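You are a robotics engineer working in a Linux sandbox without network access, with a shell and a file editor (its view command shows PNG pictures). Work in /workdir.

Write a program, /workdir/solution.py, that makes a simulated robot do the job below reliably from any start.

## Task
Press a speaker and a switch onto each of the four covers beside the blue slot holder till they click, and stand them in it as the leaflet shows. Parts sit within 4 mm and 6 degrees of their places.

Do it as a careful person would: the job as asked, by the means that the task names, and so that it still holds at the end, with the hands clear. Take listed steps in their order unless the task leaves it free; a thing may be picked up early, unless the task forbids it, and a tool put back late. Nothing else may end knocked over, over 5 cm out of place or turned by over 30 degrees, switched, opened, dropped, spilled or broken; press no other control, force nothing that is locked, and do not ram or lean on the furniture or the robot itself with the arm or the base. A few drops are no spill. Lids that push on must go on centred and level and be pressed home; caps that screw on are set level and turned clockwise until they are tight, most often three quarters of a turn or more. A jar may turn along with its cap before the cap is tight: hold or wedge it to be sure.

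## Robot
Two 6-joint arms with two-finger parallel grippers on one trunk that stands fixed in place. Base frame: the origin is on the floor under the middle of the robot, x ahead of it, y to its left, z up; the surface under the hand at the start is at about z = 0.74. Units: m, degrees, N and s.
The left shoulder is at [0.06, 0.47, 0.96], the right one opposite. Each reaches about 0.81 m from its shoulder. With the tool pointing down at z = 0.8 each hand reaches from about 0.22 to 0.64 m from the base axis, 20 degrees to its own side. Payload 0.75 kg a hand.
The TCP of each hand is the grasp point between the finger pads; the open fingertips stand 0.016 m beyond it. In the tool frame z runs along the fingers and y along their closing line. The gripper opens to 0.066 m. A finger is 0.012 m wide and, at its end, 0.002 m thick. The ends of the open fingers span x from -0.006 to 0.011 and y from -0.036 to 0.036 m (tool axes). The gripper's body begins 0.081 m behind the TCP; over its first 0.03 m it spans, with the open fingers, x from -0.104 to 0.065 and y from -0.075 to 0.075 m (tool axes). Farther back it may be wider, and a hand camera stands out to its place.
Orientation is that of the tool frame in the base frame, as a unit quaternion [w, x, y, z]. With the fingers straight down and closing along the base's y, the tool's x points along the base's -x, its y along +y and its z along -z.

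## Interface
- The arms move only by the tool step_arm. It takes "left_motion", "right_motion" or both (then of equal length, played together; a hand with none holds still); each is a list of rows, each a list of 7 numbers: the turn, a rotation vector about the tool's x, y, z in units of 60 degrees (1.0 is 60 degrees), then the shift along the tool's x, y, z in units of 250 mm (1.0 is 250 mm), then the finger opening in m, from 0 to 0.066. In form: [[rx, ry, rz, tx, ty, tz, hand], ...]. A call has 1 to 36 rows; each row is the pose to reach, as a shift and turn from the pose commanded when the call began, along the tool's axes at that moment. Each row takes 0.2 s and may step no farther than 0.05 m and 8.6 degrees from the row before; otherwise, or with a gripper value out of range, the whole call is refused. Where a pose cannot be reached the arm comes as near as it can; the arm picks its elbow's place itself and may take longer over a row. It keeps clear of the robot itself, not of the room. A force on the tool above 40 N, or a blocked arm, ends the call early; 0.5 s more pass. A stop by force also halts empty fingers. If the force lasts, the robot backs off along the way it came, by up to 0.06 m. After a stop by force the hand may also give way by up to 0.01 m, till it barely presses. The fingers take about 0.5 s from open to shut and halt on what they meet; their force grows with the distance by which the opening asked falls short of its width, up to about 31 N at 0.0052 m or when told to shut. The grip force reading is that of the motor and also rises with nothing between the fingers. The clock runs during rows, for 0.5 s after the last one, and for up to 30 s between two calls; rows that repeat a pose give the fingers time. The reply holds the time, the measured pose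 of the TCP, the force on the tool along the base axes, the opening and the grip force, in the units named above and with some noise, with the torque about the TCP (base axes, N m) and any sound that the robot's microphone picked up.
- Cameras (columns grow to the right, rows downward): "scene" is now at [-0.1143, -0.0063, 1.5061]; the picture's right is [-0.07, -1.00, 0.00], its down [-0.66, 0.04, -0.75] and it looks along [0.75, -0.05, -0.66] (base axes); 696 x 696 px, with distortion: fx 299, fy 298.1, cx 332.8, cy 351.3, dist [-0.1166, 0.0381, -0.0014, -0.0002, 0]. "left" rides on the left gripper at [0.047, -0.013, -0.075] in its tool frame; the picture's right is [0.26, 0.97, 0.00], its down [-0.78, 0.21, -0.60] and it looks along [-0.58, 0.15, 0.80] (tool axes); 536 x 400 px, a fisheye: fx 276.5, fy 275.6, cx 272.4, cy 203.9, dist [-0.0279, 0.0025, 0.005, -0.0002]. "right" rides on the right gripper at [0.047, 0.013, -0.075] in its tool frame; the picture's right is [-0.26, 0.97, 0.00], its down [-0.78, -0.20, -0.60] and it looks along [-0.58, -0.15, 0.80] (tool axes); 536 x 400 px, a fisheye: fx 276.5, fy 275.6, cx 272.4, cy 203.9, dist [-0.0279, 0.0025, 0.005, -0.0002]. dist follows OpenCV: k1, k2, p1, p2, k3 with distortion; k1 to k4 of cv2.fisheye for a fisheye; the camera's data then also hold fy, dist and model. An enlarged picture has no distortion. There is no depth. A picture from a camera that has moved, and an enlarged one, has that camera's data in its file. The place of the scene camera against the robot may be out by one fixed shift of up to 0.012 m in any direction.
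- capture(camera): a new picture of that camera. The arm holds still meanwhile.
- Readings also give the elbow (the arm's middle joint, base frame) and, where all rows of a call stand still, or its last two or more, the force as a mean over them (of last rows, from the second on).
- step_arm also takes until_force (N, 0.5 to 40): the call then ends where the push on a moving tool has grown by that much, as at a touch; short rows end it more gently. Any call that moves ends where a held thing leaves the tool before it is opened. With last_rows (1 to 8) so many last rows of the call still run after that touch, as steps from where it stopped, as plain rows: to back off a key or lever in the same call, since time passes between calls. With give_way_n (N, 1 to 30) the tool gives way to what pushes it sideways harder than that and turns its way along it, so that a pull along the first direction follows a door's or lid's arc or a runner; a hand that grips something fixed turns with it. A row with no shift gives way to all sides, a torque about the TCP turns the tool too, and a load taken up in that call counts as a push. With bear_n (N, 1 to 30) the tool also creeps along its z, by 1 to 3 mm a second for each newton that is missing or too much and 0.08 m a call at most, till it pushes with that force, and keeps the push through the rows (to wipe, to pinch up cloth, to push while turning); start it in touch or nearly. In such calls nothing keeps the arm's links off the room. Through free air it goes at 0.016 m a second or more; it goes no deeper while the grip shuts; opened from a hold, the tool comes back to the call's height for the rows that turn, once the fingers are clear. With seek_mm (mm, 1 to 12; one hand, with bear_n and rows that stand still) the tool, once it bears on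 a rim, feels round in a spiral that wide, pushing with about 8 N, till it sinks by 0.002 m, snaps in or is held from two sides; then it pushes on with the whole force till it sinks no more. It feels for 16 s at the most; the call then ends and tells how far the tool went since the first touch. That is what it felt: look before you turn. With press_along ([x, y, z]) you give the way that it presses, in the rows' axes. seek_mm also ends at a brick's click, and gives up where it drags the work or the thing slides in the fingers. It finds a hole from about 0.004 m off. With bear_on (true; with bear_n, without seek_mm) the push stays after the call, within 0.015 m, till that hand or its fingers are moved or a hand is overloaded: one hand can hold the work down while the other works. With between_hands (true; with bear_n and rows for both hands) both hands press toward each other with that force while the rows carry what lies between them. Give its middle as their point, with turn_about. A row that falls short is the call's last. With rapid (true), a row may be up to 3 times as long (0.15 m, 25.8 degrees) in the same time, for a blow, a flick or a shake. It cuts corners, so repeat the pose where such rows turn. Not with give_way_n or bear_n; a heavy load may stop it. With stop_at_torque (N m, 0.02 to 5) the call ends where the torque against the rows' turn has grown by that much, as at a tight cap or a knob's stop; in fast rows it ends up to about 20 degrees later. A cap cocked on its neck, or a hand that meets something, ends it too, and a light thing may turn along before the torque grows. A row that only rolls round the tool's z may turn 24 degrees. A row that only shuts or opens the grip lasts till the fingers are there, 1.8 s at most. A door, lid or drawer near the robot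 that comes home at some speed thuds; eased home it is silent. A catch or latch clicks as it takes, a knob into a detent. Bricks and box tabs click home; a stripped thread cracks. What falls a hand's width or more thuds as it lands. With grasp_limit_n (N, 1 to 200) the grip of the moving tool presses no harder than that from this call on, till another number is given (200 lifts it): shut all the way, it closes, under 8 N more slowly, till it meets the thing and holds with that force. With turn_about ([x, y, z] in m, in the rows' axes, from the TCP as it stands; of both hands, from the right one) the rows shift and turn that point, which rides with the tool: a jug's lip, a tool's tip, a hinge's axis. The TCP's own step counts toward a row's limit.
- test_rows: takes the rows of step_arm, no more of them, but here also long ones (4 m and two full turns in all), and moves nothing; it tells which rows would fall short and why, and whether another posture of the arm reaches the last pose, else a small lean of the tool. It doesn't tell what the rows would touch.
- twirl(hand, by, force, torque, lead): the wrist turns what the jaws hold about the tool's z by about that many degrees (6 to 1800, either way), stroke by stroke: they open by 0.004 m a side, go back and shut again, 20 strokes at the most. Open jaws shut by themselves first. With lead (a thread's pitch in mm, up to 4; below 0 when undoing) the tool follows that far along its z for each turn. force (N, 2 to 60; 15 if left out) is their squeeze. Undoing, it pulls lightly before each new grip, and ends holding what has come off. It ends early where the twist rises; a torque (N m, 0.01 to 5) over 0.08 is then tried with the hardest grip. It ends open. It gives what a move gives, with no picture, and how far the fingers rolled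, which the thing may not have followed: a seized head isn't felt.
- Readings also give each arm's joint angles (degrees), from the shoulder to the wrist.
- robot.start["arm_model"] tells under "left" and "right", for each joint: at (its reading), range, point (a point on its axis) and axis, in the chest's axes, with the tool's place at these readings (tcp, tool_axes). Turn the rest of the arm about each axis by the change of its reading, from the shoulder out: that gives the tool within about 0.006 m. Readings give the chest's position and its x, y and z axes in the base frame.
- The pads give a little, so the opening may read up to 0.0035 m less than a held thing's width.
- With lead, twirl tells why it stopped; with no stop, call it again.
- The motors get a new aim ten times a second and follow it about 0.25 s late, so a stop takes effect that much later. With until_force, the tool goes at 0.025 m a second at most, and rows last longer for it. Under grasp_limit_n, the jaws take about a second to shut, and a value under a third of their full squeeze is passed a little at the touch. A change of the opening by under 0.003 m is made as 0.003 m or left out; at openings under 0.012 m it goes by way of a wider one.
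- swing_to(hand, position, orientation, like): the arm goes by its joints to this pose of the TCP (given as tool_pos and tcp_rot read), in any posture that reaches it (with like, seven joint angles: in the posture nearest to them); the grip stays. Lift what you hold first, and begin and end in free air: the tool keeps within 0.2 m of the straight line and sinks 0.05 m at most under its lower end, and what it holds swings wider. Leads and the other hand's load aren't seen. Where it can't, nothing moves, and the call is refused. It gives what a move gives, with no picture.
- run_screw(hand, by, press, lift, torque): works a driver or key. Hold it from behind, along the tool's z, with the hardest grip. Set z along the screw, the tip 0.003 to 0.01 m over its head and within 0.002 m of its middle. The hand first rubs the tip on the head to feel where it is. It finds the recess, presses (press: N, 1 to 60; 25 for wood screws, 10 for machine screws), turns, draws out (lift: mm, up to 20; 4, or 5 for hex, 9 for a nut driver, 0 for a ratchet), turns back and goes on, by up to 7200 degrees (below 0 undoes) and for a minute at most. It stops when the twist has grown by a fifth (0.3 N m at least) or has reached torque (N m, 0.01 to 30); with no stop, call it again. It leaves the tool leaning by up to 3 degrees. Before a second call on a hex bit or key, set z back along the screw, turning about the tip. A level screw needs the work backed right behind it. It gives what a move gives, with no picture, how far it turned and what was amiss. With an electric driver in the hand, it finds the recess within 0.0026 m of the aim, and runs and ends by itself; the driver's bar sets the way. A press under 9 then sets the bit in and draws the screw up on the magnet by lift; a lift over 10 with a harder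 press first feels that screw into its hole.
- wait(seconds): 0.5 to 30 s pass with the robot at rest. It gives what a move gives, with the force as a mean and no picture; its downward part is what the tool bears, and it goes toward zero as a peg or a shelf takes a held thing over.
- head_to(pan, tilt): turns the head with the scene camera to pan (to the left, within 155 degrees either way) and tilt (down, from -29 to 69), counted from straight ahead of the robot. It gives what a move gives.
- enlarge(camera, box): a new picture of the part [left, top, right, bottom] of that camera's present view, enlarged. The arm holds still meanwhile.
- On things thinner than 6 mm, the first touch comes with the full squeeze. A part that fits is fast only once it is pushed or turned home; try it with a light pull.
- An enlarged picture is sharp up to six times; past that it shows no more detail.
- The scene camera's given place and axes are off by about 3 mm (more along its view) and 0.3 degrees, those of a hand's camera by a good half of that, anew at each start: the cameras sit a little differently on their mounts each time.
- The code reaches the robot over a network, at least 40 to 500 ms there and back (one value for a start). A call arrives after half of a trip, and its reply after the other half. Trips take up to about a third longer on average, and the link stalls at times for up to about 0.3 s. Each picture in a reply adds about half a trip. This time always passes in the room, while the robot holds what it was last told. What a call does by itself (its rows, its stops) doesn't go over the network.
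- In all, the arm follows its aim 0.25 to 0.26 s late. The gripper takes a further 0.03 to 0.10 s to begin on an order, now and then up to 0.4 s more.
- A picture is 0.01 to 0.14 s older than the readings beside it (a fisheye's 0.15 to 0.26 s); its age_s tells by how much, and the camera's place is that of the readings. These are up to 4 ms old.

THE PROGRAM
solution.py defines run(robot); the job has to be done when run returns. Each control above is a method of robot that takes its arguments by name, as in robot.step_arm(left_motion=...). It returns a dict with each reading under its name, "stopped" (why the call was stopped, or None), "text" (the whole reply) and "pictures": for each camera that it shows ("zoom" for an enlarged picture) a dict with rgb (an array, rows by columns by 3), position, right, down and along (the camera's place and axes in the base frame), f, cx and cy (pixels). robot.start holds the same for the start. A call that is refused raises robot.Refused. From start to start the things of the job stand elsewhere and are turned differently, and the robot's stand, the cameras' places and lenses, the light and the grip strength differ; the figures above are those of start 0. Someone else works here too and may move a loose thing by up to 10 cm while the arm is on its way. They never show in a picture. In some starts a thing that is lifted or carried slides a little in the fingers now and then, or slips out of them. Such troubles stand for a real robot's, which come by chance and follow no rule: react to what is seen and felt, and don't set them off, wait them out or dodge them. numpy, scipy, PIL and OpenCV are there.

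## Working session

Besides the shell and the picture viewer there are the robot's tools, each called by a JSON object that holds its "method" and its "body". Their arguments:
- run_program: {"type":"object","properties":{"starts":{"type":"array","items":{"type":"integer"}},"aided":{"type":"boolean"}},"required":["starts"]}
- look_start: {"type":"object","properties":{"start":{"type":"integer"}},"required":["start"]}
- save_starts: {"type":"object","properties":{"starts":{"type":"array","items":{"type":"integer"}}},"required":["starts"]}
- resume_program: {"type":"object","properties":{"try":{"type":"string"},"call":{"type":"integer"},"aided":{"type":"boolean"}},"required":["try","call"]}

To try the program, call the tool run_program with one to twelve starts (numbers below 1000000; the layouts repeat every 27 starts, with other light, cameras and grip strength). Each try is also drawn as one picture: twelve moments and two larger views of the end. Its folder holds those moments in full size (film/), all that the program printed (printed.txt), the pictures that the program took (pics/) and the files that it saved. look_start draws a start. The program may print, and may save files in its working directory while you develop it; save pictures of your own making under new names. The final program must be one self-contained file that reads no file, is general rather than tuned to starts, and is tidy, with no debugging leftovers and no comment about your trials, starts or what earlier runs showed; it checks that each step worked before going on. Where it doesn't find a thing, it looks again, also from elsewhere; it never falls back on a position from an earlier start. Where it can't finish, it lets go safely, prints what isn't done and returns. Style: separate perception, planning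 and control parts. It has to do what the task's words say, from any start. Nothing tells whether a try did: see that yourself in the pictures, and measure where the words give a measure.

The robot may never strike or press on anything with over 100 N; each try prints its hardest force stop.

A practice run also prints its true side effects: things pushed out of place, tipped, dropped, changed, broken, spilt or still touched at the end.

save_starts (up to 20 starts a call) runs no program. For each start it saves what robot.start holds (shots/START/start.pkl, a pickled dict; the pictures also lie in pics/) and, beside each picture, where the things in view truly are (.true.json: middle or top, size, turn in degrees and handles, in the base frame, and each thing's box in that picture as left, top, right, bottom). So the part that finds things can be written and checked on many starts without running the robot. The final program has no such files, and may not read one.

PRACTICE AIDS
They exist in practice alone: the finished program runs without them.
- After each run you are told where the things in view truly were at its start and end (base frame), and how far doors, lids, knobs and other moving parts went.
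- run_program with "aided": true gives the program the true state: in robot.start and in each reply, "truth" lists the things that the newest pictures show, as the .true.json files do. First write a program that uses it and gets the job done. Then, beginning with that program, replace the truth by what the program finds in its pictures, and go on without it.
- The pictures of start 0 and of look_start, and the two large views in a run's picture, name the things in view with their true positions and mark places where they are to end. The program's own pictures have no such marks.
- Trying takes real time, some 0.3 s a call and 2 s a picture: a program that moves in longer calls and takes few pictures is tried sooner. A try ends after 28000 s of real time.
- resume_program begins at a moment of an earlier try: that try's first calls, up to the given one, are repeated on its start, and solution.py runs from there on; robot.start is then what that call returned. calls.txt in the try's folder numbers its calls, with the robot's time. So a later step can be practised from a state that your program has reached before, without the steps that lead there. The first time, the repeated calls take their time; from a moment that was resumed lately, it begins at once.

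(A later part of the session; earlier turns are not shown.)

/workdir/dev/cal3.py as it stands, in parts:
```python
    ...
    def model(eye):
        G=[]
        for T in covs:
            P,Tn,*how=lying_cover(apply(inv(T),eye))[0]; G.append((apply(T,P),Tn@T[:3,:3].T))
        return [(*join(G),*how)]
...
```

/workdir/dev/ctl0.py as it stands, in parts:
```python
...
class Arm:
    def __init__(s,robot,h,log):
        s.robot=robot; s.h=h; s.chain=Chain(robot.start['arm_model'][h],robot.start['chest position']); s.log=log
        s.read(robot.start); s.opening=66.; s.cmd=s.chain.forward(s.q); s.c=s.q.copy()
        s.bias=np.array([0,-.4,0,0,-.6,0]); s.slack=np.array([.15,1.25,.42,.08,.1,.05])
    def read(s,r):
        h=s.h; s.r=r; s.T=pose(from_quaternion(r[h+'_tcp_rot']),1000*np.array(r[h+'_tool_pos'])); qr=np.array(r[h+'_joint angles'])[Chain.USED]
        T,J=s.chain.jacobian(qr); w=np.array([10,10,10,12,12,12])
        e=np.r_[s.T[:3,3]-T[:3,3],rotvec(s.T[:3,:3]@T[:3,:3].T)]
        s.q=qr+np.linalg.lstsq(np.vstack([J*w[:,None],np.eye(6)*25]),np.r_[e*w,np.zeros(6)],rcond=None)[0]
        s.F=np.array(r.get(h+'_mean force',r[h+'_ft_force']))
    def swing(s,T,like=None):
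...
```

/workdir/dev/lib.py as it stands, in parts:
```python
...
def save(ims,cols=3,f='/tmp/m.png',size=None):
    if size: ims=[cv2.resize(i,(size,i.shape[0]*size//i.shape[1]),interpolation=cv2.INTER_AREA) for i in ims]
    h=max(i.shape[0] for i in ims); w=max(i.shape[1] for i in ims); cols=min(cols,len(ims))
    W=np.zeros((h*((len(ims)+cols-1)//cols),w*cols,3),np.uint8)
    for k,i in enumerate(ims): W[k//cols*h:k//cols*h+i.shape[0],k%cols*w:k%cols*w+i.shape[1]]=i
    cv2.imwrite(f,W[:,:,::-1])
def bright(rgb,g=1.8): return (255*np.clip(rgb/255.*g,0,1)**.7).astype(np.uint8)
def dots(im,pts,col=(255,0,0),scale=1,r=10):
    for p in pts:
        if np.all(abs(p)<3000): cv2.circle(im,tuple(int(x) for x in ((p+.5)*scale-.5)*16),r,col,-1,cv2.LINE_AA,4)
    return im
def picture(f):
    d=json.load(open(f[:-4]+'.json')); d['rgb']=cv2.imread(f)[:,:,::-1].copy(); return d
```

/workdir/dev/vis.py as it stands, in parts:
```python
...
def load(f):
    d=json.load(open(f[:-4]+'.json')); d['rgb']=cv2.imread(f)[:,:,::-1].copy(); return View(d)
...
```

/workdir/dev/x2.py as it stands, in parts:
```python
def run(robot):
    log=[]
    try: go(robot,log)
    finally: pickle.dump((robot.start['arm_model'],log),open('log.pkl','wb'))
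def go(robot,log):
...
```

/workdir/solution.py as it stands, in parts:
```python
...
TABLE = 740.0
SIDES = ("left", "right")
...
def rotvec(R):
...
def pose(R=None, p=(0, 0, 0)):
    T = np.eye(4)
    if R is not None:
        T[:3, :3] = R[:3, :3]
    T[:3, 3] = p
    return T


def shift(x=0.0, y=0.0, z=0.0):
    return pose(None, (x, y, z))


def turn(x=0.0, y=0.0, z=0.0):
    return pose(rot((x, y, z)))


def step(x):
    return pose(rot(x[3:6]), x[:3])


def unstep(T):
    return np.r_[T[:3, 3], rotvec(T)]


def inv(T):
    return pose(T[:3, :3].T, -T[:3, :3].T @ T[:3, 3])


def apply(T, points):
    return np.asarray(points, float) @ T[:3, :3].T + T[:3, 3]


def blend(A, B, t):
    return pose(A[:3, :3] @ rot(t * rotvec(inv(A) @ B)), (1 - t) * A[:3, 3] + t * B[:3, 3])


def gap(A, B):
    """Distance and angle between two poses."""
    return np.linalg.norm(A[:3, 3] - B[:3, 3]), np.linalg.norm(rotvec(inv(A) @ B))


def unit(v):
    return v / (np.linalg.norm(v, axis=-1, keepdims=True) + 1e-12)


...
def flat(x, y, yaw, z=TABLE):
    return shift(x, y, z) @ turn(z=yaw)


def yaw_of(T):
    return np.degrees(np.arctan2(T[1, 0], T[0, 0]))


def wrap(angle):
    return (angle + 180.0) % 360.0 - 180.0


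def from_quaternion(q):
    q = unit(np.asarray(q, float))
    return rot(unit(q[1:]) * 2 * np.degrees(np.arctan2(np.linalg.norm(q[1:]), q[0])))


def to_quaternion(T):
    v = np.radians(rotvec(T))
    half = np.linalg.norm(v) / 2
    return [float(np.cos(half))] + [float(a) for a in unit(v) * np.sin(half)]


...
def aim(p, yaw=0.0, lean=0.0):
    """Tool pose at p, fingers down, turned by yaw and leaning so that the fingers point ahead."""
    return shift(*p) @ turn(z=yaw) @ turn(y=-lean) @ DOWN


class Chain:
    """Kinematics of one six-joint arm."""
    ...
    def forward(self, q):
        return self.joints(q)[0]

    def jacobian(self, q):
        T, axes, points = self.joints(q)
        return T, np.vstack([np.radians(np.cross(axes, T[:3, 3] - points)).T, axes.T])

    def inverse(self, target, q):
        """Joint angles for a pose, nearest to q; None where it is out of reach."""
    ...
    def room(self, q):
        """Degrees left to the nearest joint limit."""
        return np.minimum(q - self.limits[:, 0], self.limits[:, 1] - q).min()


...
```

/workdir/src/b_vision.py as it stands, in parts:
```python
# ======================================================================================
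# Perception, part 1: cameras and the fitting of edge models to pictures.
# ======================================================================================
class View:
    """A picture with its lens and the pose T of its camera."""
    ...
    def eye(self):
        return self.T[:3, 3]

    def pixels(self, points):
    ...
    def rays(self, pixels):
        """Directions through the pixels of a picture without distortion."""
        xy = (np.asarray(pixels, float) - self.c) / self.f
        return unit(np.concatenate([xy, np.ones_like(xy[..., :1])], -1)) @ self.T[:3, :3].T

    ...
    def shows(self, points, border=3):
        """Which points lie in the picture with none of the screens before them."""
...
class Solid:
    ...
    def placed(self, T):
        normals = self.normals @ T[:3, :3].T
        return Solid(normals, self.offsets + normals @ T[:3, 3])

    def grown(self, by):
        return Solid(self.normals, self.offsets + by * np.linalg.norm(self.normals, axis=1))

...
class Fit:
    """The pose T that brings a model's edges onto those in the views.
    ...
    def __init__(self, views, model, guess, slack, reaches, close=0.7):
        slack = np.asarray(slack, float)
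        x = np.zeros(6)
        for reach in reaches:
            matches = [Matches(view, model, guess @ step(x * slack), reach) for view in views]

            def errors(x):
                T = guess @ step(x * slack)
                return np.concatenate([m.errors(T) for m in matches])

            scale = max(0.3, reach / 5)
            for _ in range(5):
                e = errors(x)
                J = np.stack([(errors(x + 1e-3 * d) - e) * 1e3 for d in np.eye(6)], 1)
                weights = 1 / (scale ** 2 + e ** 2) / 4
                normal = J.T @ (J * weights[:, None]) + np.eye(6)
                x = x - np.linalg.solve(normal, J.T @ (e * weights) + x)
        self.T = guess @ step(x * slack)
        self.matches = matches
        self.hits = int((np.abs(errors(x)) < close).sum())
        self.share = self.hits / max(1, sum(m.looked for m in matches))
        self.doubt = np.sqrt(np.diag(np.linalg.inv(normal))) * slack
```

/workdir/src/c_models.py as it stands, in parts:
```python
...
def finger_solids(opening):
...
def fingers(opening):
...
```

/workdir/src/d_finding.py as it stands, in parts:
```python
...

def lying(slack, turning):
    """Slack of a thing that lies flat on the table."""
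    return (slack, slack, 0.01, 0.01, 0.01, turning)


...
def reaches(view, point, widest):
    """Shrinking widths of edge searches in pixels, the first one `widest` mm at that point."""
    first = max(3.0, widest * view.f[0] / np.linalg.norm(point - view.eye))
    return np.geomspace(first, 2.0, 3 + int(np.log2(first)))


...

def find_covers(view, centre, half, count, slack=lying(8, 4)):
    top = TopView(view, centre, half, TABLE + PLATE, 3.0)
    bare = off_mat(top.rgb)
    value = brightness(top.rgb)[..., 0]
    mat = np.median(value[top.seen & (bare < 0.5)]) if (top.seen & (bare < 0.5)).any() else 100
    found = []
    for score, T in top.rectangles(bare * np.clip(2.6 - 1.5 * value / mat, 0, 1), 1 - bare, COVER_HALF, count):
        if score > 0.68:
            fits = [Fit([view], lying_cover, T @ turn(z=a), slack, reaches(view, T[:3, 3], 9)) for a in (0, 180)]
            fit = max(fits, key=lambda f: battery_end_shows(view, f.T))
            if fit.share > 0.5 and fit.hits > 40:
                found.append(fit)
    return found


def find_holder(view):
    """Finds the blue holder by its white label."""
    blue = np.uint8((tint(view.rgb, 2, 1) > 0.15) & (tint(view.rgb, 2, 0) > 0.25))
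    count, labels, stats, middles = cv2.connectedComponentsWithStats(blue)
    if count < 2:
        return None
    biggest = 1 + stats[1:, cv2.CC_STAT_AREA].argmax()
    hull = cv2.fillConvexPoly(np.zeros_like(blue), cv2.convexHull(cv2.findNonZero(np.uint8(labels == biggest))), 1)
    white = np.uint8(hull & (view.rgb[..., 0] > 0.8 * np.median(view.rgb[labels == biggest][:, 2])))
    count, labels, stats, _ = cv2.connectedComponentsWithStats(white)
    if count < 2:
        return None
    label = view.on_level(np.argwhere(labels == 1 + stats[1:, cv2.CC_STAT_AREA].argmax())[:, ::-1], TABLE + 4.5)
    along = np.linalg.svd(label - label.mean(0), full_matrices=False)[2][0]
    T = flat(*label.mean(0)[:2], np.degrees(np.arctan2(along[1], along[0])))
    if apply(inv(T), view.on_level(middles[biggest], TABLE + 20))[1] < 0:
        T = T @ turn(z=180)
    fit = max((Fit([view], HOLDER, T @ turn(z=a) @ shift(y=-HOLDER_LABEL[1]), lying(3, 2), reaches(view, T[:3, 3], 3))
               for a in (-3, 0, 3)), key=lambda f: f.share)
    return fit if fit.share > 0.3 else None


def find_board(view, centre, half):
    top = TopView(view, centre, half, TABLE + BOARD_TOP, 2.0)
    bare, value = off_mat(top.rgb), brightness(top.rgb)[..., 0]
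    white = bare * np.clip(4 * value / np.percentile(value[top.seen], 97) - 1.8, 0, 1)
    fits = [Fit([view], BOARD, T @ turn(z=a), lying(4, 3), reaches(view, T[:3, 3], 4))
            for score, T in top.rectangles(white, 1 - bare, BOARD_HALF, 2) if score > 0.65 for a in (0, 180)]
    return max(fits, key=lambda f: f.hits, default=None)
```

```bash
cd /workdir; python3 - <<'EOF'
import re
p='src/b_vision.py'; s=open(p).read()
s=s.replace("""        self.doubt = np.sqrt(np.diag(np.linalg.inv(normal))) * slack
""","""        self.covariance = np.linalg.inv(normal) * np.outer(slack, slack)
""")
open(p,'w').write(s)
p='src/d_finding.py'; s=open(p).read()
s=s.replace('''def lying(slack, turning):
    """Slack of a thing that lies flat on the table."""
    return (slack, slack, 0.01, 0.01, 0.01, turning)
''','''def slack(across, turning, height=0.01, tilt=0.01):
    """How far a thing that lies on the table may be from its guessed pose."""
    return (across, across, height, tilt, tilt, turning)


def levelled(T, eye, z=TABLE):
    """The pose T slid along the line of sight to the height z and laid flat."""
    p = eye + (T[:3, 3] - eye) * (z - eye[2]) / (T[2, 3] - eye[2])
    return flat(p[0], p[1], yaw_of(T), z)
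''')
s=s.replace("def find_covers(view, centre, half, count, slack=lying(8, 4)):","def find_covers(view, centre, half, count, tilt=0.3):")
s=s.replace("""            fits = [Fit([view], lying_cover, T @ turn(z=a), slack, reaches(view, T[:3, 3], 9)) for a in (0, 180)]""",
"""            fits = [Fit([view], lying_cover, T @ turn(z=a), slack(8, 4, 8, tilt), reaches(view, T[:3, 3], 9))
                    for a in (0, 180)]""")
s=s.replace("lying(3, 2)","slack(3, 2)").replace("lying(4, 3)","slack(4, 3)")
open(p,'w').write(s)
EOF
cat > src/e_arm.py <<'EOF'
# ======================================================================================
# Control: one arm with its gripper and camera. Poses are true ones, not those of the readings.
# ======================================================================================

class Trouble(Exception):
    """A step did not work."""


class Stopped(Trouble):
    """A move was ended early by the robot."""


OPEN = 66.0
STIFFNESS = np.array([43.0, 284.0, 284.0, 10.4, 37.0, 10.4])     # of the joints, N m per radian


class Arm:
    def __init__(self, robot, side):
        self.robot, self.side = robot, side
        self.sign = 1 if side == "left" else -1
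        self.chain = Chain(robot.start["arm_model"][side], robot.start["chest position"])
        self.shoulder = self.chain.points[1]
        self.offsets, self.base = np.zeros(6), np.eye(4)
        self.read(robot.start)
        self.lens = View(robot.start["pictures"][side])
        self.given_mount = inv(self.chain.forward(self.q)) @ self.lens.T
        self.mount = self.given_mount
        self.command, self.asked_opening = self.q.copy(), self.opening
        self.heading = np.zeros(6)

    # ---- readings

    def read(self, reply):
        def value(name):
            return np.array(reply[f"{self.side}_{name}"], float)

        self.q = value("joint angles")[Chain.USED]
        self.refine(pose(from_quaternion(value("tcp_rot")), 1000 * value("tool_pos")), 12)
        self.opening = 1000 * float(value("opening"))
        self.force = value("mean force" if f"{self.side}_mean force" in reply else "ft_force")

    def refine(self, T, turn_weight):
        """Sharpens the rounded joint angles with a reading of the tool's pose."""
        reached, J = self.chain.jacobian(self.q)
        error = np.r_[T[:3, 3] - reached[:3, 3], rotvec(T[:3, :3] @ reached[:3, :3].T)]
        weights = np.repeat([10, turn_weight], 3)
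        self.q = self.q + np.linalg.lstsq(np.vstack([J * weights[:, None], 25 * np.eye(6)]),
                                          np.r_[error * weights, np.zeros(6)], rcond=None)[0]

    def place(self, q):
        return self.base @ self.chain.forward(q + self.offsets)

    @property
    def tool(self):
        return self.place(self.q)

    def bearing(self, point):
        return np.degrees(np.arctan2(point[1] - self.shoulder[1], point[0] - self.shoulder[0]))

    def look(self, point, span):
        """An enlarged picture, about `span` mm wide at that point."""
        self.lens.T = self.tool @ self.mount
        size = np.array(self.lens.rgb.shape[1::-1])
        half = min(self.lens.f[0] * span / 2 / np.linalg.norm(point - self.lens.eye), size[1] / 2)
        middle = np.clip(self.lens.pixels(np.asarray(point, float)), half, size - half)
        box = [int(a) for a in np.r_[middle - half, middle + half]]
        view = View(self.robot.enlarge(camera=self.side, box=box)["pictures"]["zoom"])
        self.refine(view.T @ inv(self.given_mount), 12)
        view.T = self.tool @ self.mount
        view.screens = [solid.grown(0.5).placed(self.tool) for solid in finger_solids(self.opening)]
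        return view

    # ---- kinematics

    def solve(self, T, near):
        q = self.chain.inverse(inv(self.base) @ T, near + self.offsets)
        return None if q is None else q - self.offsets

    def posture(self, T, near=None):
        """The elbow-up joint angles for a pose that lie nearest to `near`; None if there are none."""
        near = self.q if near is None else near
        for bend in (70, -40):
            q = self.solve(T, np.array([-self.bearing(T[:3, 3]), 20, 80, 0, bend, 0]))
            if q is not None:
                options = [wrap(q), wrap(q * (1, 1, 1, 1, -1, 1) + (0, 0, 0, 180, 0, 180))]
                options = [self.solve(T, o) for o in options if self.chain.room(o) > 3 and abs(o[3]) < 135]
                options = [o for o in options if o is not None and o[2] > 12]
                if options:
                    return min(options, key=lambda o: np.abs(o - near).sum() + abs(o[3]))
        return None

    def line(self, T, q, pace):
        """Joint angles along the straight line from the posture q to the pose T."""
        start, path = self.place(q), []
        distance, angle = gap(start, T)
        for t in easing(max(distance / pace, angle * 3 / pace)):
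            q = self.solve(blend(start, T, t), q)
            if q is None or self.chain.room(q) < 1:
                raise Trouble(f"the {self.side} arm cannot reach {T[:3, 3].round()}")
            path.append(q)
        return path

    def sweep(self, goal, q, pace):
        """Joint angles evenly from the posture q to the posture `goal`."""
        distance = gap(self.place(q), self.place(goal))[0]
        return [q + t * (goal - q) for t in easing(max(distance / pace, np.abs(goal - q).max() * 3 / pace))]

    @staticmethod
    def play_of(q):
        """How far the command must lie from a joint to move it backward and forward."""
        return (np.array([-0.12, -1.85 - 0.023 * q[1], -0.7, -0.1, -0.1, -0.05]),
                np.array([0.14, -0.25, 0.0, 0.1, 0.1, 0.05]))

    # ---- moves

    def send(self, commands, **options):
        """Plays joint commands as rows; gives the robot's replies as one text."""
        text = ""
        for first in range(0, len(commands), 36):
            origin = inv(self.chain.forward(self.command))
            poses = [origin @ self.chain.forward(c) for c in commands[first:first + 36]]
            rows = [[float(a) for a in np.r_[rotvec(T) / 60, T[:3, 3] / 250, self.asked_opening / 1000]] for T in poses]
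            steps = np.array([gap(a, b) for a, b in zip([np.eye(4)] + poses, poses)])
            if (steps > (48, 8.3)).any():
                options["rapid"] = True
            reply = self.robot.step_arm(**{f"{self.side}_motion": rows}, **options)
            self.read(reply)
            self.command = np.array(commands[first:first + 36][-1])
            text += reply["text"]
            if reply["stopped"]:
                self.command = self.q.copy()
                raise Stopped(f"{self.side} arm: {reply['stopped']}")
        return text

    def lead(self, path):
        """Commands that make the joints follow a path in spite of their friction."""
        commands, command, before = [], self.command, self.q
        for k, q in enumerate(path):
            low, high = self.play_of(q)
            way = np.sign(q - before) * (np.abs(q - before) > 0.01)
            ahead = np.where(way > 0, high, low)
            taken_up = np.where(way != 0, before + ahead, command)
            if k == 0 and np.abs(taken_up - command).max() > 0.8:
                commands.append(taken_up)
            command, before = np.where(way != 0, q + ahead, command), q
            self.heading = np.where(way != 0, way, self.heading)
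            commands.append(command)
        return commands

    def follow(self, path):
        self.send(self.lead(path))

    def move(self, *poses, pace=35):
        """Along straight lines through the poses, `pace` mm a row at most."""
        path = [self.q]
        for T in poses:
            path += self.line(T, path[-1], pace)
        self.follow(path[1:])

    def travel(self, T, height, pace=50, goal=None):
        """To a pose by way of free air: up to `height`, across by the joints, and down."""
        def raised(T):
            return shift(z=max(0, height - T[2, 3])) @ T

        goal = self.posture(T) if goal is None else goal
        if goal is None:
            raise Trouble(f"the {self.side} arm cannot reach {T[:3, 3].round()}")
        up = [self.q] + self.line(raised(self.tool), self.q, pace)
        down = self.line(raised(T), goal, pace)[::-1] + [goal]
        self.follow(up[1:] + self.sweep(down[0], up[-1], pace) + down[1:])

    def swing(self, T):
        """By the robot's own joint move, which also makes the commanded pose known."""
        q = self.posture(T)
        command = q + np.mean(self.play_of(q), 0)
        aimed = self.chain.forward(command)
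        self.read(self.robot.swing_to(hand=self.side, position=[float(a) for a in aimed[:3, 3] / 1000],
                                      orientation=to_quaternion(aimed),
                                      like=[float(a) for a in np.insert(q, 2, 0)]))
        self.command, self.heading = command, np.zeros(6)

    def inner_command(self):
        """The joint command that the robot holds: its wrist settles a little off the turn asked."""
        aimed, command = self.chain.forward(self.command)[:3, 3], np.r_[self.command[:3], self.q[3:]]
        for _ in range(2):
            T, J = self.chain.jacobian(command)
            command[:3] += np.linalg.solve(J[:3, :3], aimed - T[:3, 3])
        return command

    def nudge(self, goal, point=TIP):
        """A short shift, with no turn asked, that brings a point of the tool to the goal."""
        inner = self.inner_command()
        low, high = self.play_of(self.q)
        lag = inner - self.q
        low = np.where((self.heading < 0) & (lag < low + 0.3) | (lag < low), lag, low)
        high = np.where((self.heading > 0) & (lag > high - 0.3) | (lag > high), lag, high)
        low[3:] = high[3:] = 0
        rates = np.linalg.inv(self.chain.jacobian(inner)[1])[:, :3]

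        def outcome(by):
            return np.clip(self.q, inner + rates @ by - high, inner + rates @ by - low)

        wanted = goal - apply(self.tool, point)
        by = least_squares(lambda by: np.r_[apply(self.place(outcome(by)), point) - goal, 0.03 * (by - wanted)],
                           wanted, x_scale=5.0).x
        start, before = self.chain.forward(self.command), self.q
        count = 1 + int(np.linalg.norm(by) / 3)
        self.send([self.chain.inverse(shift(*by * (k + 1) / count) @ start, self.command) for k in range(count)])
        self.heading = np.where(np.abs(self.q - before) > 0.03, np.sign(self.q - before), self.heading)

    def approach(self, T, way, stages=(7, 3.5, 0), point=TIP):
        """Comes to a pose along `way`, in steps that each take out the error of the one before."""
        self.move(shift(*(-stages[0] * np.asarray(way))) @ T, pace=20)
        for back in stages[1:]:
            self.nudge(apply(T, point) - back * np.asarray(way), point)

    def pushing(self, force):
        """The change of the joint command that makes the resting tool push with that force."""
        return np.degrees(np.degrees(self.chain.jacobian(self.q)[1][:3].T @ force) / 1000 / STIFFNESS)

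    def grip(self, opening, limit=200):
        self.asked_opening = opening
        self.send([self.command], grasp_limit_n=limit)


def easing(rows):
    """Fractions of a way that takes about so many rows at full pace, with a gentle start and end."""
    count = int(np.ceil(rows))
    if rows < 0.15:
        return np.ones(1)
    speeds = np.r_[0.4, np.ones(count), 0.45, 0.12]
    return np.cumsum(speeds) / speeds.sum()


EOF
cat > src/f_calibration.py <<'EOF'
# ======================================================================================
# Perception, part 4: where the hands and their cameras truly are.
# ======================================================================================

def calibrate_mount(arm):
    """Finds the camera's place on the hand from a picture of the fingertips."""
    view = arm.look(apply(arm.tool, TIP - (0, 0, 8)), 80)
    view.screens = []
    fit = Fit([view], fingers(arm.opening), arm.tool, (3, 3, 3, 0.1, 0.1, 0.1), reaches(view, arm.tool[:3, 3], 5))
    if fit.share < 0.6:
        return False
    arm.mount = inv(fit.T) @ view.T
    return True


class Calibration:
    """Estimates the arms' joint offsets, and the places of marks on the table, from sightings of the marks."""
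    SPREAD = np.array([0.6, 0.6, 0.6, 0.12, 0.12, 0.12])
    LIKELY = np.array([1, 1, 1, 3, 3, 2, 3, 3, 3, 0.5, 0.5, 0.5])

    def __init__(self, arms, marks):
        self.arms, self.first, self.marks = arms, list(marks), list(marks)
        self.sightings = []
        self.values = np.zeros(12 * len(arms) + 3 * len(marks))

    def note(self, arm, view, mark, fit):
        weights = np.linalg.inv(np.linalg.cholesky(fit.covariance + np.diag(self.SPREAD ** 2)))
        self.sightings.append((arm, arm.q.copy(), mark, inv(fit.T) @ view.T @ inv(arm.mount), weights))

    def adopt(self, values):
        for arm, own in zip(self.arms, values[:12 * len(self.arms)].reshape(-1, 12)):
            centre = shift(400, 0, TABLE)
            arm.offsets, arm.base = own[:6], centre @ step(own[6:]) @ inv(centre)
        self.marks = [T @ flat(*own, 0) for T, own in zip(self.first, values[12 * len(self.arms):].reshape(-1, 3))]

    def misfits(self):
        return np.array([weights @ unstep(seen @ inv(arm.place(q)) @ self.marks[mark])
                         for arm, q, mark, seen, weights in self.sightings]).reshape(-1, 6)

    def solve(self):
        likely = np.r_[np.tile(self.LIKELY, len(self.arms)), np.tile([10, 10, 1], len(self.marks))]

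        def errors(values):
            self.adopt(values)
            return np.r_[(self.misfits() * trust).ravel(), values / likely]

        trust = 1.0
        for _ in range(3):
            e = errors(self.values)
            J = np.stack([(errors(self.values + 1e-3 * d) - e) * 1e3 for d in np.eye(len(likely))], 1)
            self.values = self.values - np.linalg.lstsq(J, e, rcond=None)[0]
            self.adopt(self.values)
            trust = 1 / np.sqrt(1 + (self.misfits() ** 2).sum(1, keepdims=True) / 25)


EOF
cat > src/g_planning.py <<'EOF'
# ======================================================================================
# Planning
# ======================================================================================

def rest_pose(arm):
    return aim((330, 450 * arm.sign, 950))


def viewpoint(arm, point, distance, yaw, lean, slant=15):
    """The tool pose at which the camera sees a point `slant` degrees off the tool's axis, toward the fingers."""
    T = aim((0, 0, 0), yaw, lean)
    sight = arm.mount[:3, 3] + distance * unit(np.array([-np.tan(np.radians(slant)), 0.1 * arm.sign, 1]))
    return shift(*(point - T[:3, :3] @ sight)) @ T


EOF
cat > src/h_task.py <<'EOF'
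# ======================================================================================
# The job
# ======================================================================================

class Job:
    def __init__(self, robot):
        self.robot = robot
        self.left, self.right = self.arms = [Arm(robot, side) for side in SIDES]
        self.scene_shift = np.eye(4)

    def overview(self, point, span):
        """An enlarged picture of the scene camera, about `span` mm wide at that point."""
        self.robot.head_to(pan=0, tilt=52)
        wide = View(self.robot.capture(camera="scene")["pictures"]["scene"])
        middle, half = wide.pixels(np.asarray(point, float)), wide.f[0] * span / 2 / np.linalg.norm(point - wide.eye)
        box = [int(a) for a in np.r_[middle - half, middle + half]]
        view = View(self.robot.enlarge(camera="scene", box=box)["pictures"]["zoom"])
        view.T = self.scene_shift @ view.T
        return view

    def survey(self):
        for arm in self.arms:
            arm.asked_opening = 44
            arm.swing(aim((400, 420 * arm.sign, 960), -20 * arm.sign, 60))
            arm.grip(44)
            if not calibrate_mount(arm):
                raise Trouble("fingers not seen")
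            arm.asked_opening = OPEN
            arm.travel(rest_pose(arm), 900)
        self.holder = find_holder(self.overview((530, 130, TABLE), 400)).T
        centre = apply(self.holder, (260, -60, 0))
        view = self.overview(centre, 680)
        self.covers = [levelled(fit.T, view.eye) for fit in find_covers(view, centre, 330, 6)]

    def calibrate(self):
        marks = [self.holder] + self.covers
        calibration = Calibration(self.arms, marks)
        for arm in self.arms:
            nearest = sorted(range(len(marks)), key=lambda k: np.linalg.norm(marks[k][:2, 3] - arm.shoulder[:2]))
            covers = [k for k in nearest if k > 0]
            holder = 0 if arm is self.left else covers[2]
            for mark, roll, lean in ((covers[0], 0, 15), (covers[0], -80, 10), (holder, -60, 25),
                                     (holder, 30, 0), (covers[1], 10, 40), (covers[0], 80, 20)):
                point = calibration.marks[mark][:3, 3]
                T = viewpoint(arm, point, 250, arm.bearing(point) + roll * arm.sign, lean)
                if arm.posture(T) is None:
                    continue
                arm.travel(T, 880)
                view = arm.look(point, 400)
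                seen = [k for k, T in enumerate(calibration.marks) if view.shows(T[None, :3, 3], 60)[0]]
                if not any(s[0] is arm for s in calibration.sightings):
                    fits = find_covers(view, point, 150, 2, tilt=4)
                    fit = min(fits, key=lambda f: gap(f.T, marks[mark])[0])
                    calibration.note(arm, view, mark, fit)
                else:
                    for k in seen:
                        T = calibration.marks[k]
                        fit = Fit([view], lying_cover if k else HOLDER, T, slack(10, 3, 10, 3),
                                  reaches(view, T[:3, 3], 10 if k else 5))
                        if fit.share > (0.7 if k else 0.45):
                            calibration.note(arm, view, k, fit)
                calibration.solve()
            arm.travel(rest_pose(arm), 900)
        self.scene_shift = shift(*np.mean([a[:3, 3] - b[:3, 3] for a, b in zip(calibration.marks, marks)], 0))
        self.holder, *self.covers = calibration.marks
        self.calibration = calibration


EOF
cat > dev/harness.py <<'EOF'
import pickle,os,json,time,traceback
np.set_printoptions(precision=2,suppress=True,linewidth=200)
def startno(): return int(os.getcwd().split('start')[-1])
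LOG=[]; _out=open('log.txt','a'); CALLS=[0]; NOW=[0]
def say(*a):
    print('[%d %.0fs]'%(CALLS[0],NOW[0]),*[('%.2f'%x if isinstance(x,float) else x) for x in a],file=_out,flush=True)
class Spy:
    def __init__(s,robot): s._r=robot; s.start=robot.start; s.Refused=robot.Refused
    def __getattr__(s,n):
        f=getattr(s._r,n)
        def g(**k):
            r=f(**k); CALLS[0]+=1; NOW[0]=r.get('time',NOW[0]); s.last=r
            if r.get('stopped'): say('STOP',r['stopped'])
            if any(w in r['text'].lower() for w in('click','thud','sound','crack','heard')): say('SOUND',[l for l in r['text'].split('\n') if any(w in l.lower() for w in('click','thud','sound','crack','heard'))])
            return r
        return g
_send=Arm.send
def _s(s,C,**k):
    q0=s.q.copy(); c0=s.command.copy()
    try: return _send(s,C,**k)
    finally: LOG.append(dict(h=s.side,q0=q0,c0=c0,C=np.array(C),q=s.q.copy(),F=s.force,o=s.opening,call=CALLS[0],tool=s.tool))
Arm.send=_s
_follow=Arm.follow
def _f(s,path):
    _follow(s,path); LOG[-1]['path']=np.array(path); d=s.tool; g=s.place(path[-1])
    if VERB: say('  go',s.side,g[:3,3].round(),'err',apply(d,TIP)-apply(g,TIP),rotvec(d@inv(g)))
Arm.follow=_f
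_nudge=Arm.nudge
def _n(s,goal,point=TIP):
    w=goal-apply(s.tool,point); _nudge(s,goal,point)
    if VERB: say('  nudge',s.side,w,'left',goal-apply(s.tool,point),'Fz',float(s.force[2]))
Arm.nudge=_n
_look=Arm.look; VIEWS={}
def _l(s,p,span):
    v=_look(s,p,span); v.call=CALLS[0]; VIEWS[CALLS[0]]=dict(T=v.T.copy(),tool=s.tool,o=s.opening,h=s.side,p=np.array(p),q=s.q.copy()); return v
Arm.look=_l
VERB=True
def keep(job,name):
    st={k:v for k,v in job.__dict__.items() if k not in('robot','arms','left','right','calibration')}
    pickle.dump((CALLS[0],st,[{k:v for k,v in a.__dict__.items() if k not in('robot','lens','chain')} for a in job.arms],job._start),open(name+'.pkl','wb')); say('kept',name)
def restore(robot,f):
    n,st,arms,start=pickle.load(open('/workdir/runs/'+f+'.pkl','rb')); now=robot.start; robot.start=start; job=Job(robot); job.__dict__.update(st); CALLS[0]=n
    for a,d in zip(job.arms,arms): a.__dict__.update(d)
    return job
def run(robot):
    robot=Spy(robot)
    try: experiment(robot)
    except Exception: say(traceback.format_exc()); print(traceback.format_exc()[-300:])
    finally: pickle.dump((LOG,VIEWS),open('log.pkl','wb'))
def begin(robot):
    job=Job(robot); job._start=robot.start; return job
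EOF
cat > dev/x4.py <<'EOF'
def experiment(robot):
    job=begin(robot); job.survey()
    for a in job.arms: say(a.side,'mount',unstep(inv(a.given_mount)@a.mount))
    job.calibrate(); c=job.calibration
    for a,v in zip(job.arms,c.values[:24].reshape(2,12)): say(a.side,v)
    for s,m in zip(c.sightings,c.misfits()): say(s[0].side,s[2],m)
    for T in c.marks: say(T[:2,3],float(yaw_of(T)))
    keep(job,'cal')
EOF
cat > mk.sh <<'EOF'
cat /workdir/src/*.py /workdir/dev/harness.py /workdir/dev/$1.py > /workdir/solution.py; python3 -m py_compile /workdir/solution.py
EOF
sh mk.sh x4
```

```text
(no output)
```

{"method": "run_program", "body": {"starts": [0]}}

```text
start 0: the program ran to its end; ended at 56 s after 32 calls; force stops 0; side effects: none; picture: runs/011_start0/film.png
truly, at the start (base frame, m): bare safe cover middle [0.399, -0.056, 0.749], turned -87.0 degrees; bare safe cover middle [0.402, -0.232, 0.749], turned -159.0 degrees; bare safe cover middle [0.603, -0.055, 0.749], turned -84.0 degrees; bare safe cover middle [0.626, -0.212, 0.749], turned -93.0 degrees; green safe speaker middle [0.4, 0.172, 0.756], turned -90.0 degrees; silver power switch middle [0.307, 0.181, 0.743], turned -80.0 degrees; green safe speaker middle [0.4, 0.136, 0.756], turned -90.0 degrees; silver power switch middle [0.302, 0.112, 0.743], turned 73.0 degrees; green safe speaker middle [0.4, 0.1, 0.756], turned -90.0 degrees; silver power switch middle [0.302, 0.053, 0.743], turned 77.0 degrees; green safe speaker middle [0.4, 0.064, 0.756], turned -90.0 degrees; silver power switch middle [0.358, 0.064, 0.757], turned -90.0 degrees; white parts board middle [0.378, 0.118, 0.747], turned -90.0 degrees; grey tray middle [0.415, 0.305, 0.751], turned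 -90.0 degrees
truly, at the end (base frame, m): bare safe cover middle [0.399, -0.056, 0.749], turned -87.0 degrees; bare safe cover middle [0.402, -0.232, 0.749], turned -159.0 degrees; bare safe cover middle [0.603, -0.055, 0.749], turned -84.0 degrees; bare safe cover middle [0.626, -0.212, 0.749], turned -93.0 degrees; green safe speaker middle [0.4, 0.172, 0.756], turned -90.0 degrees; silver power switch middle [0.307, 0.181, 0.743], turned -80.0 degrees; green safe speaker middle [0.4, 0.136, 0.756], turned -90.0 degrees; silver power switch middle [0.302, 0.112, 0.743], turned 73.0 degrees; green safe speaker middle [0.4, 0.1, 0.756], turned -90.0 degrees; silver power switch middle [0.302, 0.053, 0.743], turned 77.0 degrees; green safe speaker middle [0.4, 0.064, 0.756], turned -90.0 degrees; silver power switch middle [0.358, 0.064, 0.757], turned -90.0 degrees; yellow cloth middle [0.452, 0.537, 0.756], its own corners [[0.421, 0.619, 0.741], [0.372, 0.531, 0.76], [0.416, 0.433, 0.741], [0.537, 0.543, 0.741]], 30% lying open; grey tray middle [0.415, 0.305, 0.751], turned -90.0 degrees; green circuit board middle [0.535, -0.467, 0.752], turned -90.0 degrees; green test cell middle [0.615, 0.43, 0.765], turned -90.0 degrees
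```

```bash
cd /workdir; cat runs/011_start0/log.txt | cut -c1-170
```

```text
[4 7s]   go left [330. 450. 950.] err [-0.5  -0.4   0.73] [ 0.19 -0.32  0.21]
[8 15s]   go right [ 330. -450.  950.] err [-0.13 -0.53  1.58] [-0.03 -0.45 -0.31]
[14 18s] left mount [-1.01  1.94  1.31  0.05  0.04 -0.09]
[14 18s] right mount [ 1.39 -0.4  -0.18  0.07 -0.05  0.19]
[15 22s]   go left [359. -26. 895.] err [-0.68  1.31 -1.06] [0.27 0.02 0.09]
[17 25s]   go left [554. 182. 882.] err [-0.34  0.3  -1.93] [0.42 0.1  0.22]
[19 29s]   go left [497.  -5. 855.] err [ 0.07  0.7  -0.24] [-0.05 -0.15  0.02]
[21 34s]   go left [330. 450. 950.] err [1.3  0.76 0.46] [ 0.08 -0.21  0.03]
[22 36s]   go right [ 345. -265.  895.] err [ 0.34 -0.73  2.54] [-0.06 -0.16 -0.04]
[24 40s]   go right [ 408. -283.  899.] err [0.28 0.04 0.52] [-0.02 -0.28  0.07]
[26 42s]   go right [ 606. -302.  882.] err [-1.03 -0.5  -1.68] [-0.42 -0.    0.31]
[28 47s]   go right [ 299. -131.  855.] err [1.12 0.21 2.57] [ 0.32  0.01 -0.41]
[30 52s]   go right [ 357. -178.  889.] err [-0.04  1.09 -0.1 ] [0.41 0.16 0.37]
[32 56s]   go right [ 330. -450.  950.] err [0.16 0.59 0.8 ] [-0.07 -0.04 -0.16]
[32 56s] left [ 0.26  0.34 -0.67 -0.85  1.77  0.41  1.99 -1.96 -0.93  0.15  0.08 -0.2 ]
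[32 56s] right [-1.08 -0.78 -0.14  2.49  1.81  0.26 -0.25 -3.07 -3.94  0.2   0.99  0.19]
[32 56s] left 3 [-0.04  0.06 -1.06 -0.43 -0.33  0.28]
[32 56s] left 1 [-0.25 -0.44  0.21 -0.59 -0.23 -0.03]
[32 56s] left 2 [-1.26 -0.53  0.31 -0.26 -0.01  0.14]
[32 56s] left 4 [-1.26  0.72 -0.69  0.13  0.04 -0.46]
[32 56s] left 1 [ 0.34 -0.26  0.79 -1.22  0.53 -0.14]
[32 56s] right 4 [ 0.19 -0.09 -0.28  0.23 -0.02  0.1 ]
[32 56s] right 1 [ 0.13  0.04 -0.02  0.06 -0.55  0.18]
[32 56s] right 3 [ 1.81  0.06  0.78 -0.45 -1.6   0.78]
[32 56s] right 4 [-0.75  0.25  0.22  0.79 -0.23  0.05]
[32 56s] right 0 [-0.21 -1.85 -0.7  -2.68 -0.81  0.6 ]
[32 56s] right 1 [ 0.48 -0.34  0.43 -0.22 -1.26  0.24]
[32 56s] right 2 [ 0.24 -0.24 -0.21  1.03 -0.94  0.06]
[32 56s] right 0 [-4.83  4.63  0.77 -1.49  5.27 -1.49]
[32 56s] right 1 [ 0.19 -0.47 -0.13 -0.9   0.44 -0.04]
[32 56s] right 2 [ 0.39  1.09 -0.71 -0.41  0.47 -0.1 ]
[32 56s] right 3 [-0.04  0.14  0.46 -0.27  0.54 -0.7 ]
[32 56s] right 4 [ 1.05 -0.22 -0.97 -0.24 -1.01 -0.02]
[32 56s] [551.92 103.6 ] -90.23
[32 56s] [602.14 -59.21] -84.05
[32 56s] [ 625.75 -216.92] -92.75
[32 56s] [397.37 -60.49] -86.45
[32 56s] [ 401.07 -236.25] -159.08
[32 56s] kept cal
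```

```bash
cd /workdir; cat >> dev/lib.py <<'EOF'
def views(run):
    LOG,V=pickle.load(open('/workdir/runs/%s/log.pkl'%run,'rb')); out={}
    for n,d in V.items():
        f='/workdir/runs/%s/pics/%03d_zoom.png'%(run,n)
        if not os.path.exists(f): continue
        v=View(picture(f)); v.T=d['T']; v.__dict__.update(tool=d['tool'],o=d['o'],h=d['h'],p=d['p'],q=d['q']); v.screens=[s.grown(.5).placed(d['tool']) for s in finger_solids(d['o'])]; out[n]=v
    return out
def overlay(v,model,T,g=1.2,col=(255,0,0),im=None,r=9):
    im=bright(v.rgb,g) if im is None else im
    for P,*_ in model(apply(inv(T),v.eye)):
        P=apply(T,P); dots(im,v.pixels(P[v.shows(P)]),col,r=r)
    return im
def label(im,t): cv2.putText(im,str(t),(4,16),0,.55,(255,255,0),2); return im
EOF
cat > dev/g4.py <<'EOF'
exec(open('dev/lib.py').read())
V=views('011_start0'); H=flat(551.9,103.6,-90.2); ims=[]
for n,v in V.items():
    if n<15: continue
    im=bright(v.rgb,1.2)
    if v.shows(H[None,:3,3],30)[0]:
        f=Fit([v],HOLDER,H,slack(10,3,10,3),reaches(v,H[:3,3],5)); print(n,f.share,unstep(inv(H)@f.T)); overlay(v,HOLDER,f.T,im=im)
    g=np.stack(np.meshgrid(np.arange(0,536,8),np.arange(0,536,8)),-1).reshape(-1,2); hid=~v.shows(v.eye+200*v.rays(g),-5); dots(im,g[hid],(255,255,0))
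    ims.append(label(im,n))
save(ims,4,size=400)
EOF
python3 dev/g4.py
```

```text
18 0.07122507122507123 [ 0.23  0.19 -0.22 -1.94 -0.24  0.44]
27 0.08695652173913043 [ 3.97  2.02  5.68 -0.4   0.39  0.13]
```

View /tmp/m.png

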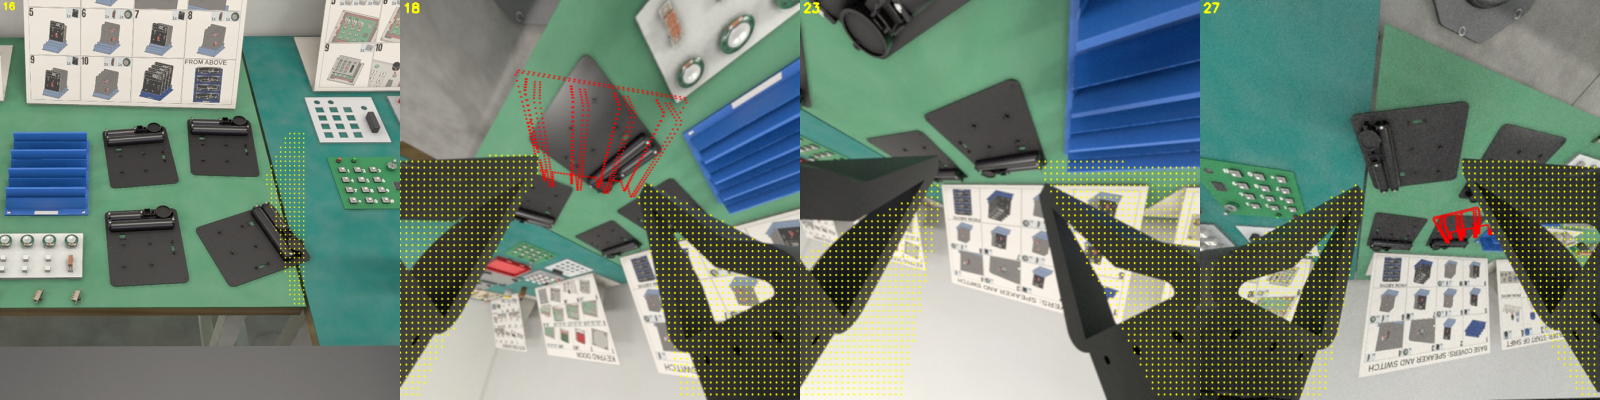

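```bash
cd /workdir; head -12 runs/011_start0/calls.txt; ls runs/011_start0/pics | grep png | tr '\n' ' '; python3 - <<'EOF'
p='dev/lib.py'; s=open(p).read()
s=s.replace("""    for n,d in V.items():
        f='/workdir/runs/%s/pics/%03d_zoom.png'%(run,n)
        if not os.path.exists(f): continue
""","""    F=[f for f in sorted(glob.glob('/workdir/runs/%s/pics/*_zoom.png'%run)) if json.load(open(f[:-4]+'.json'))['position'][2]<1.4]
    for (n,d),f in zip(V.items(),F[-len(V):]):
""")
open(p,'w').write(s)
EOF
python3 dev/g4.py
```

```text
1 2.8 s swing_to
2 3.8 s step_arm
3 3.9 s enlarge
4 7.3 s step_arm
5 10.4 s swing_to
6 11.5 s step_arm
7 11.6 s enlarge
8 14.9 s step_arm
9 16.1 s head_to
10 16.2 s capture
11 16.4 s enlarge
12 17.7 s head_to
000_left.png 000_right.png 000_scene.png 003_zoom.png 008_zoom.png 012_scene.png 013_zoom.png 015_scene.png 016_zoom.png 018_zoom.png 021_zoom.png 023_zoom.png 027_zoom.png 030_zoom.png 032_zoom.png 035_zoom.png 038_zoom.png 16 0.587426326129666 [ 2.86  2.91 -4.07  1.14 -1.97  0.51]
18 0.5028571428571429 [-3.28 -0.26  0.47  0.39 -0.53  0.78]
27 0.6783088235294118 [ 0.72 -0.07  1.33  1.07  0.37 -0.3 ]
29 0.6666666666666666 [ 8.74 -9.58  1.33 -0.14 -1.9   0.45]
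```

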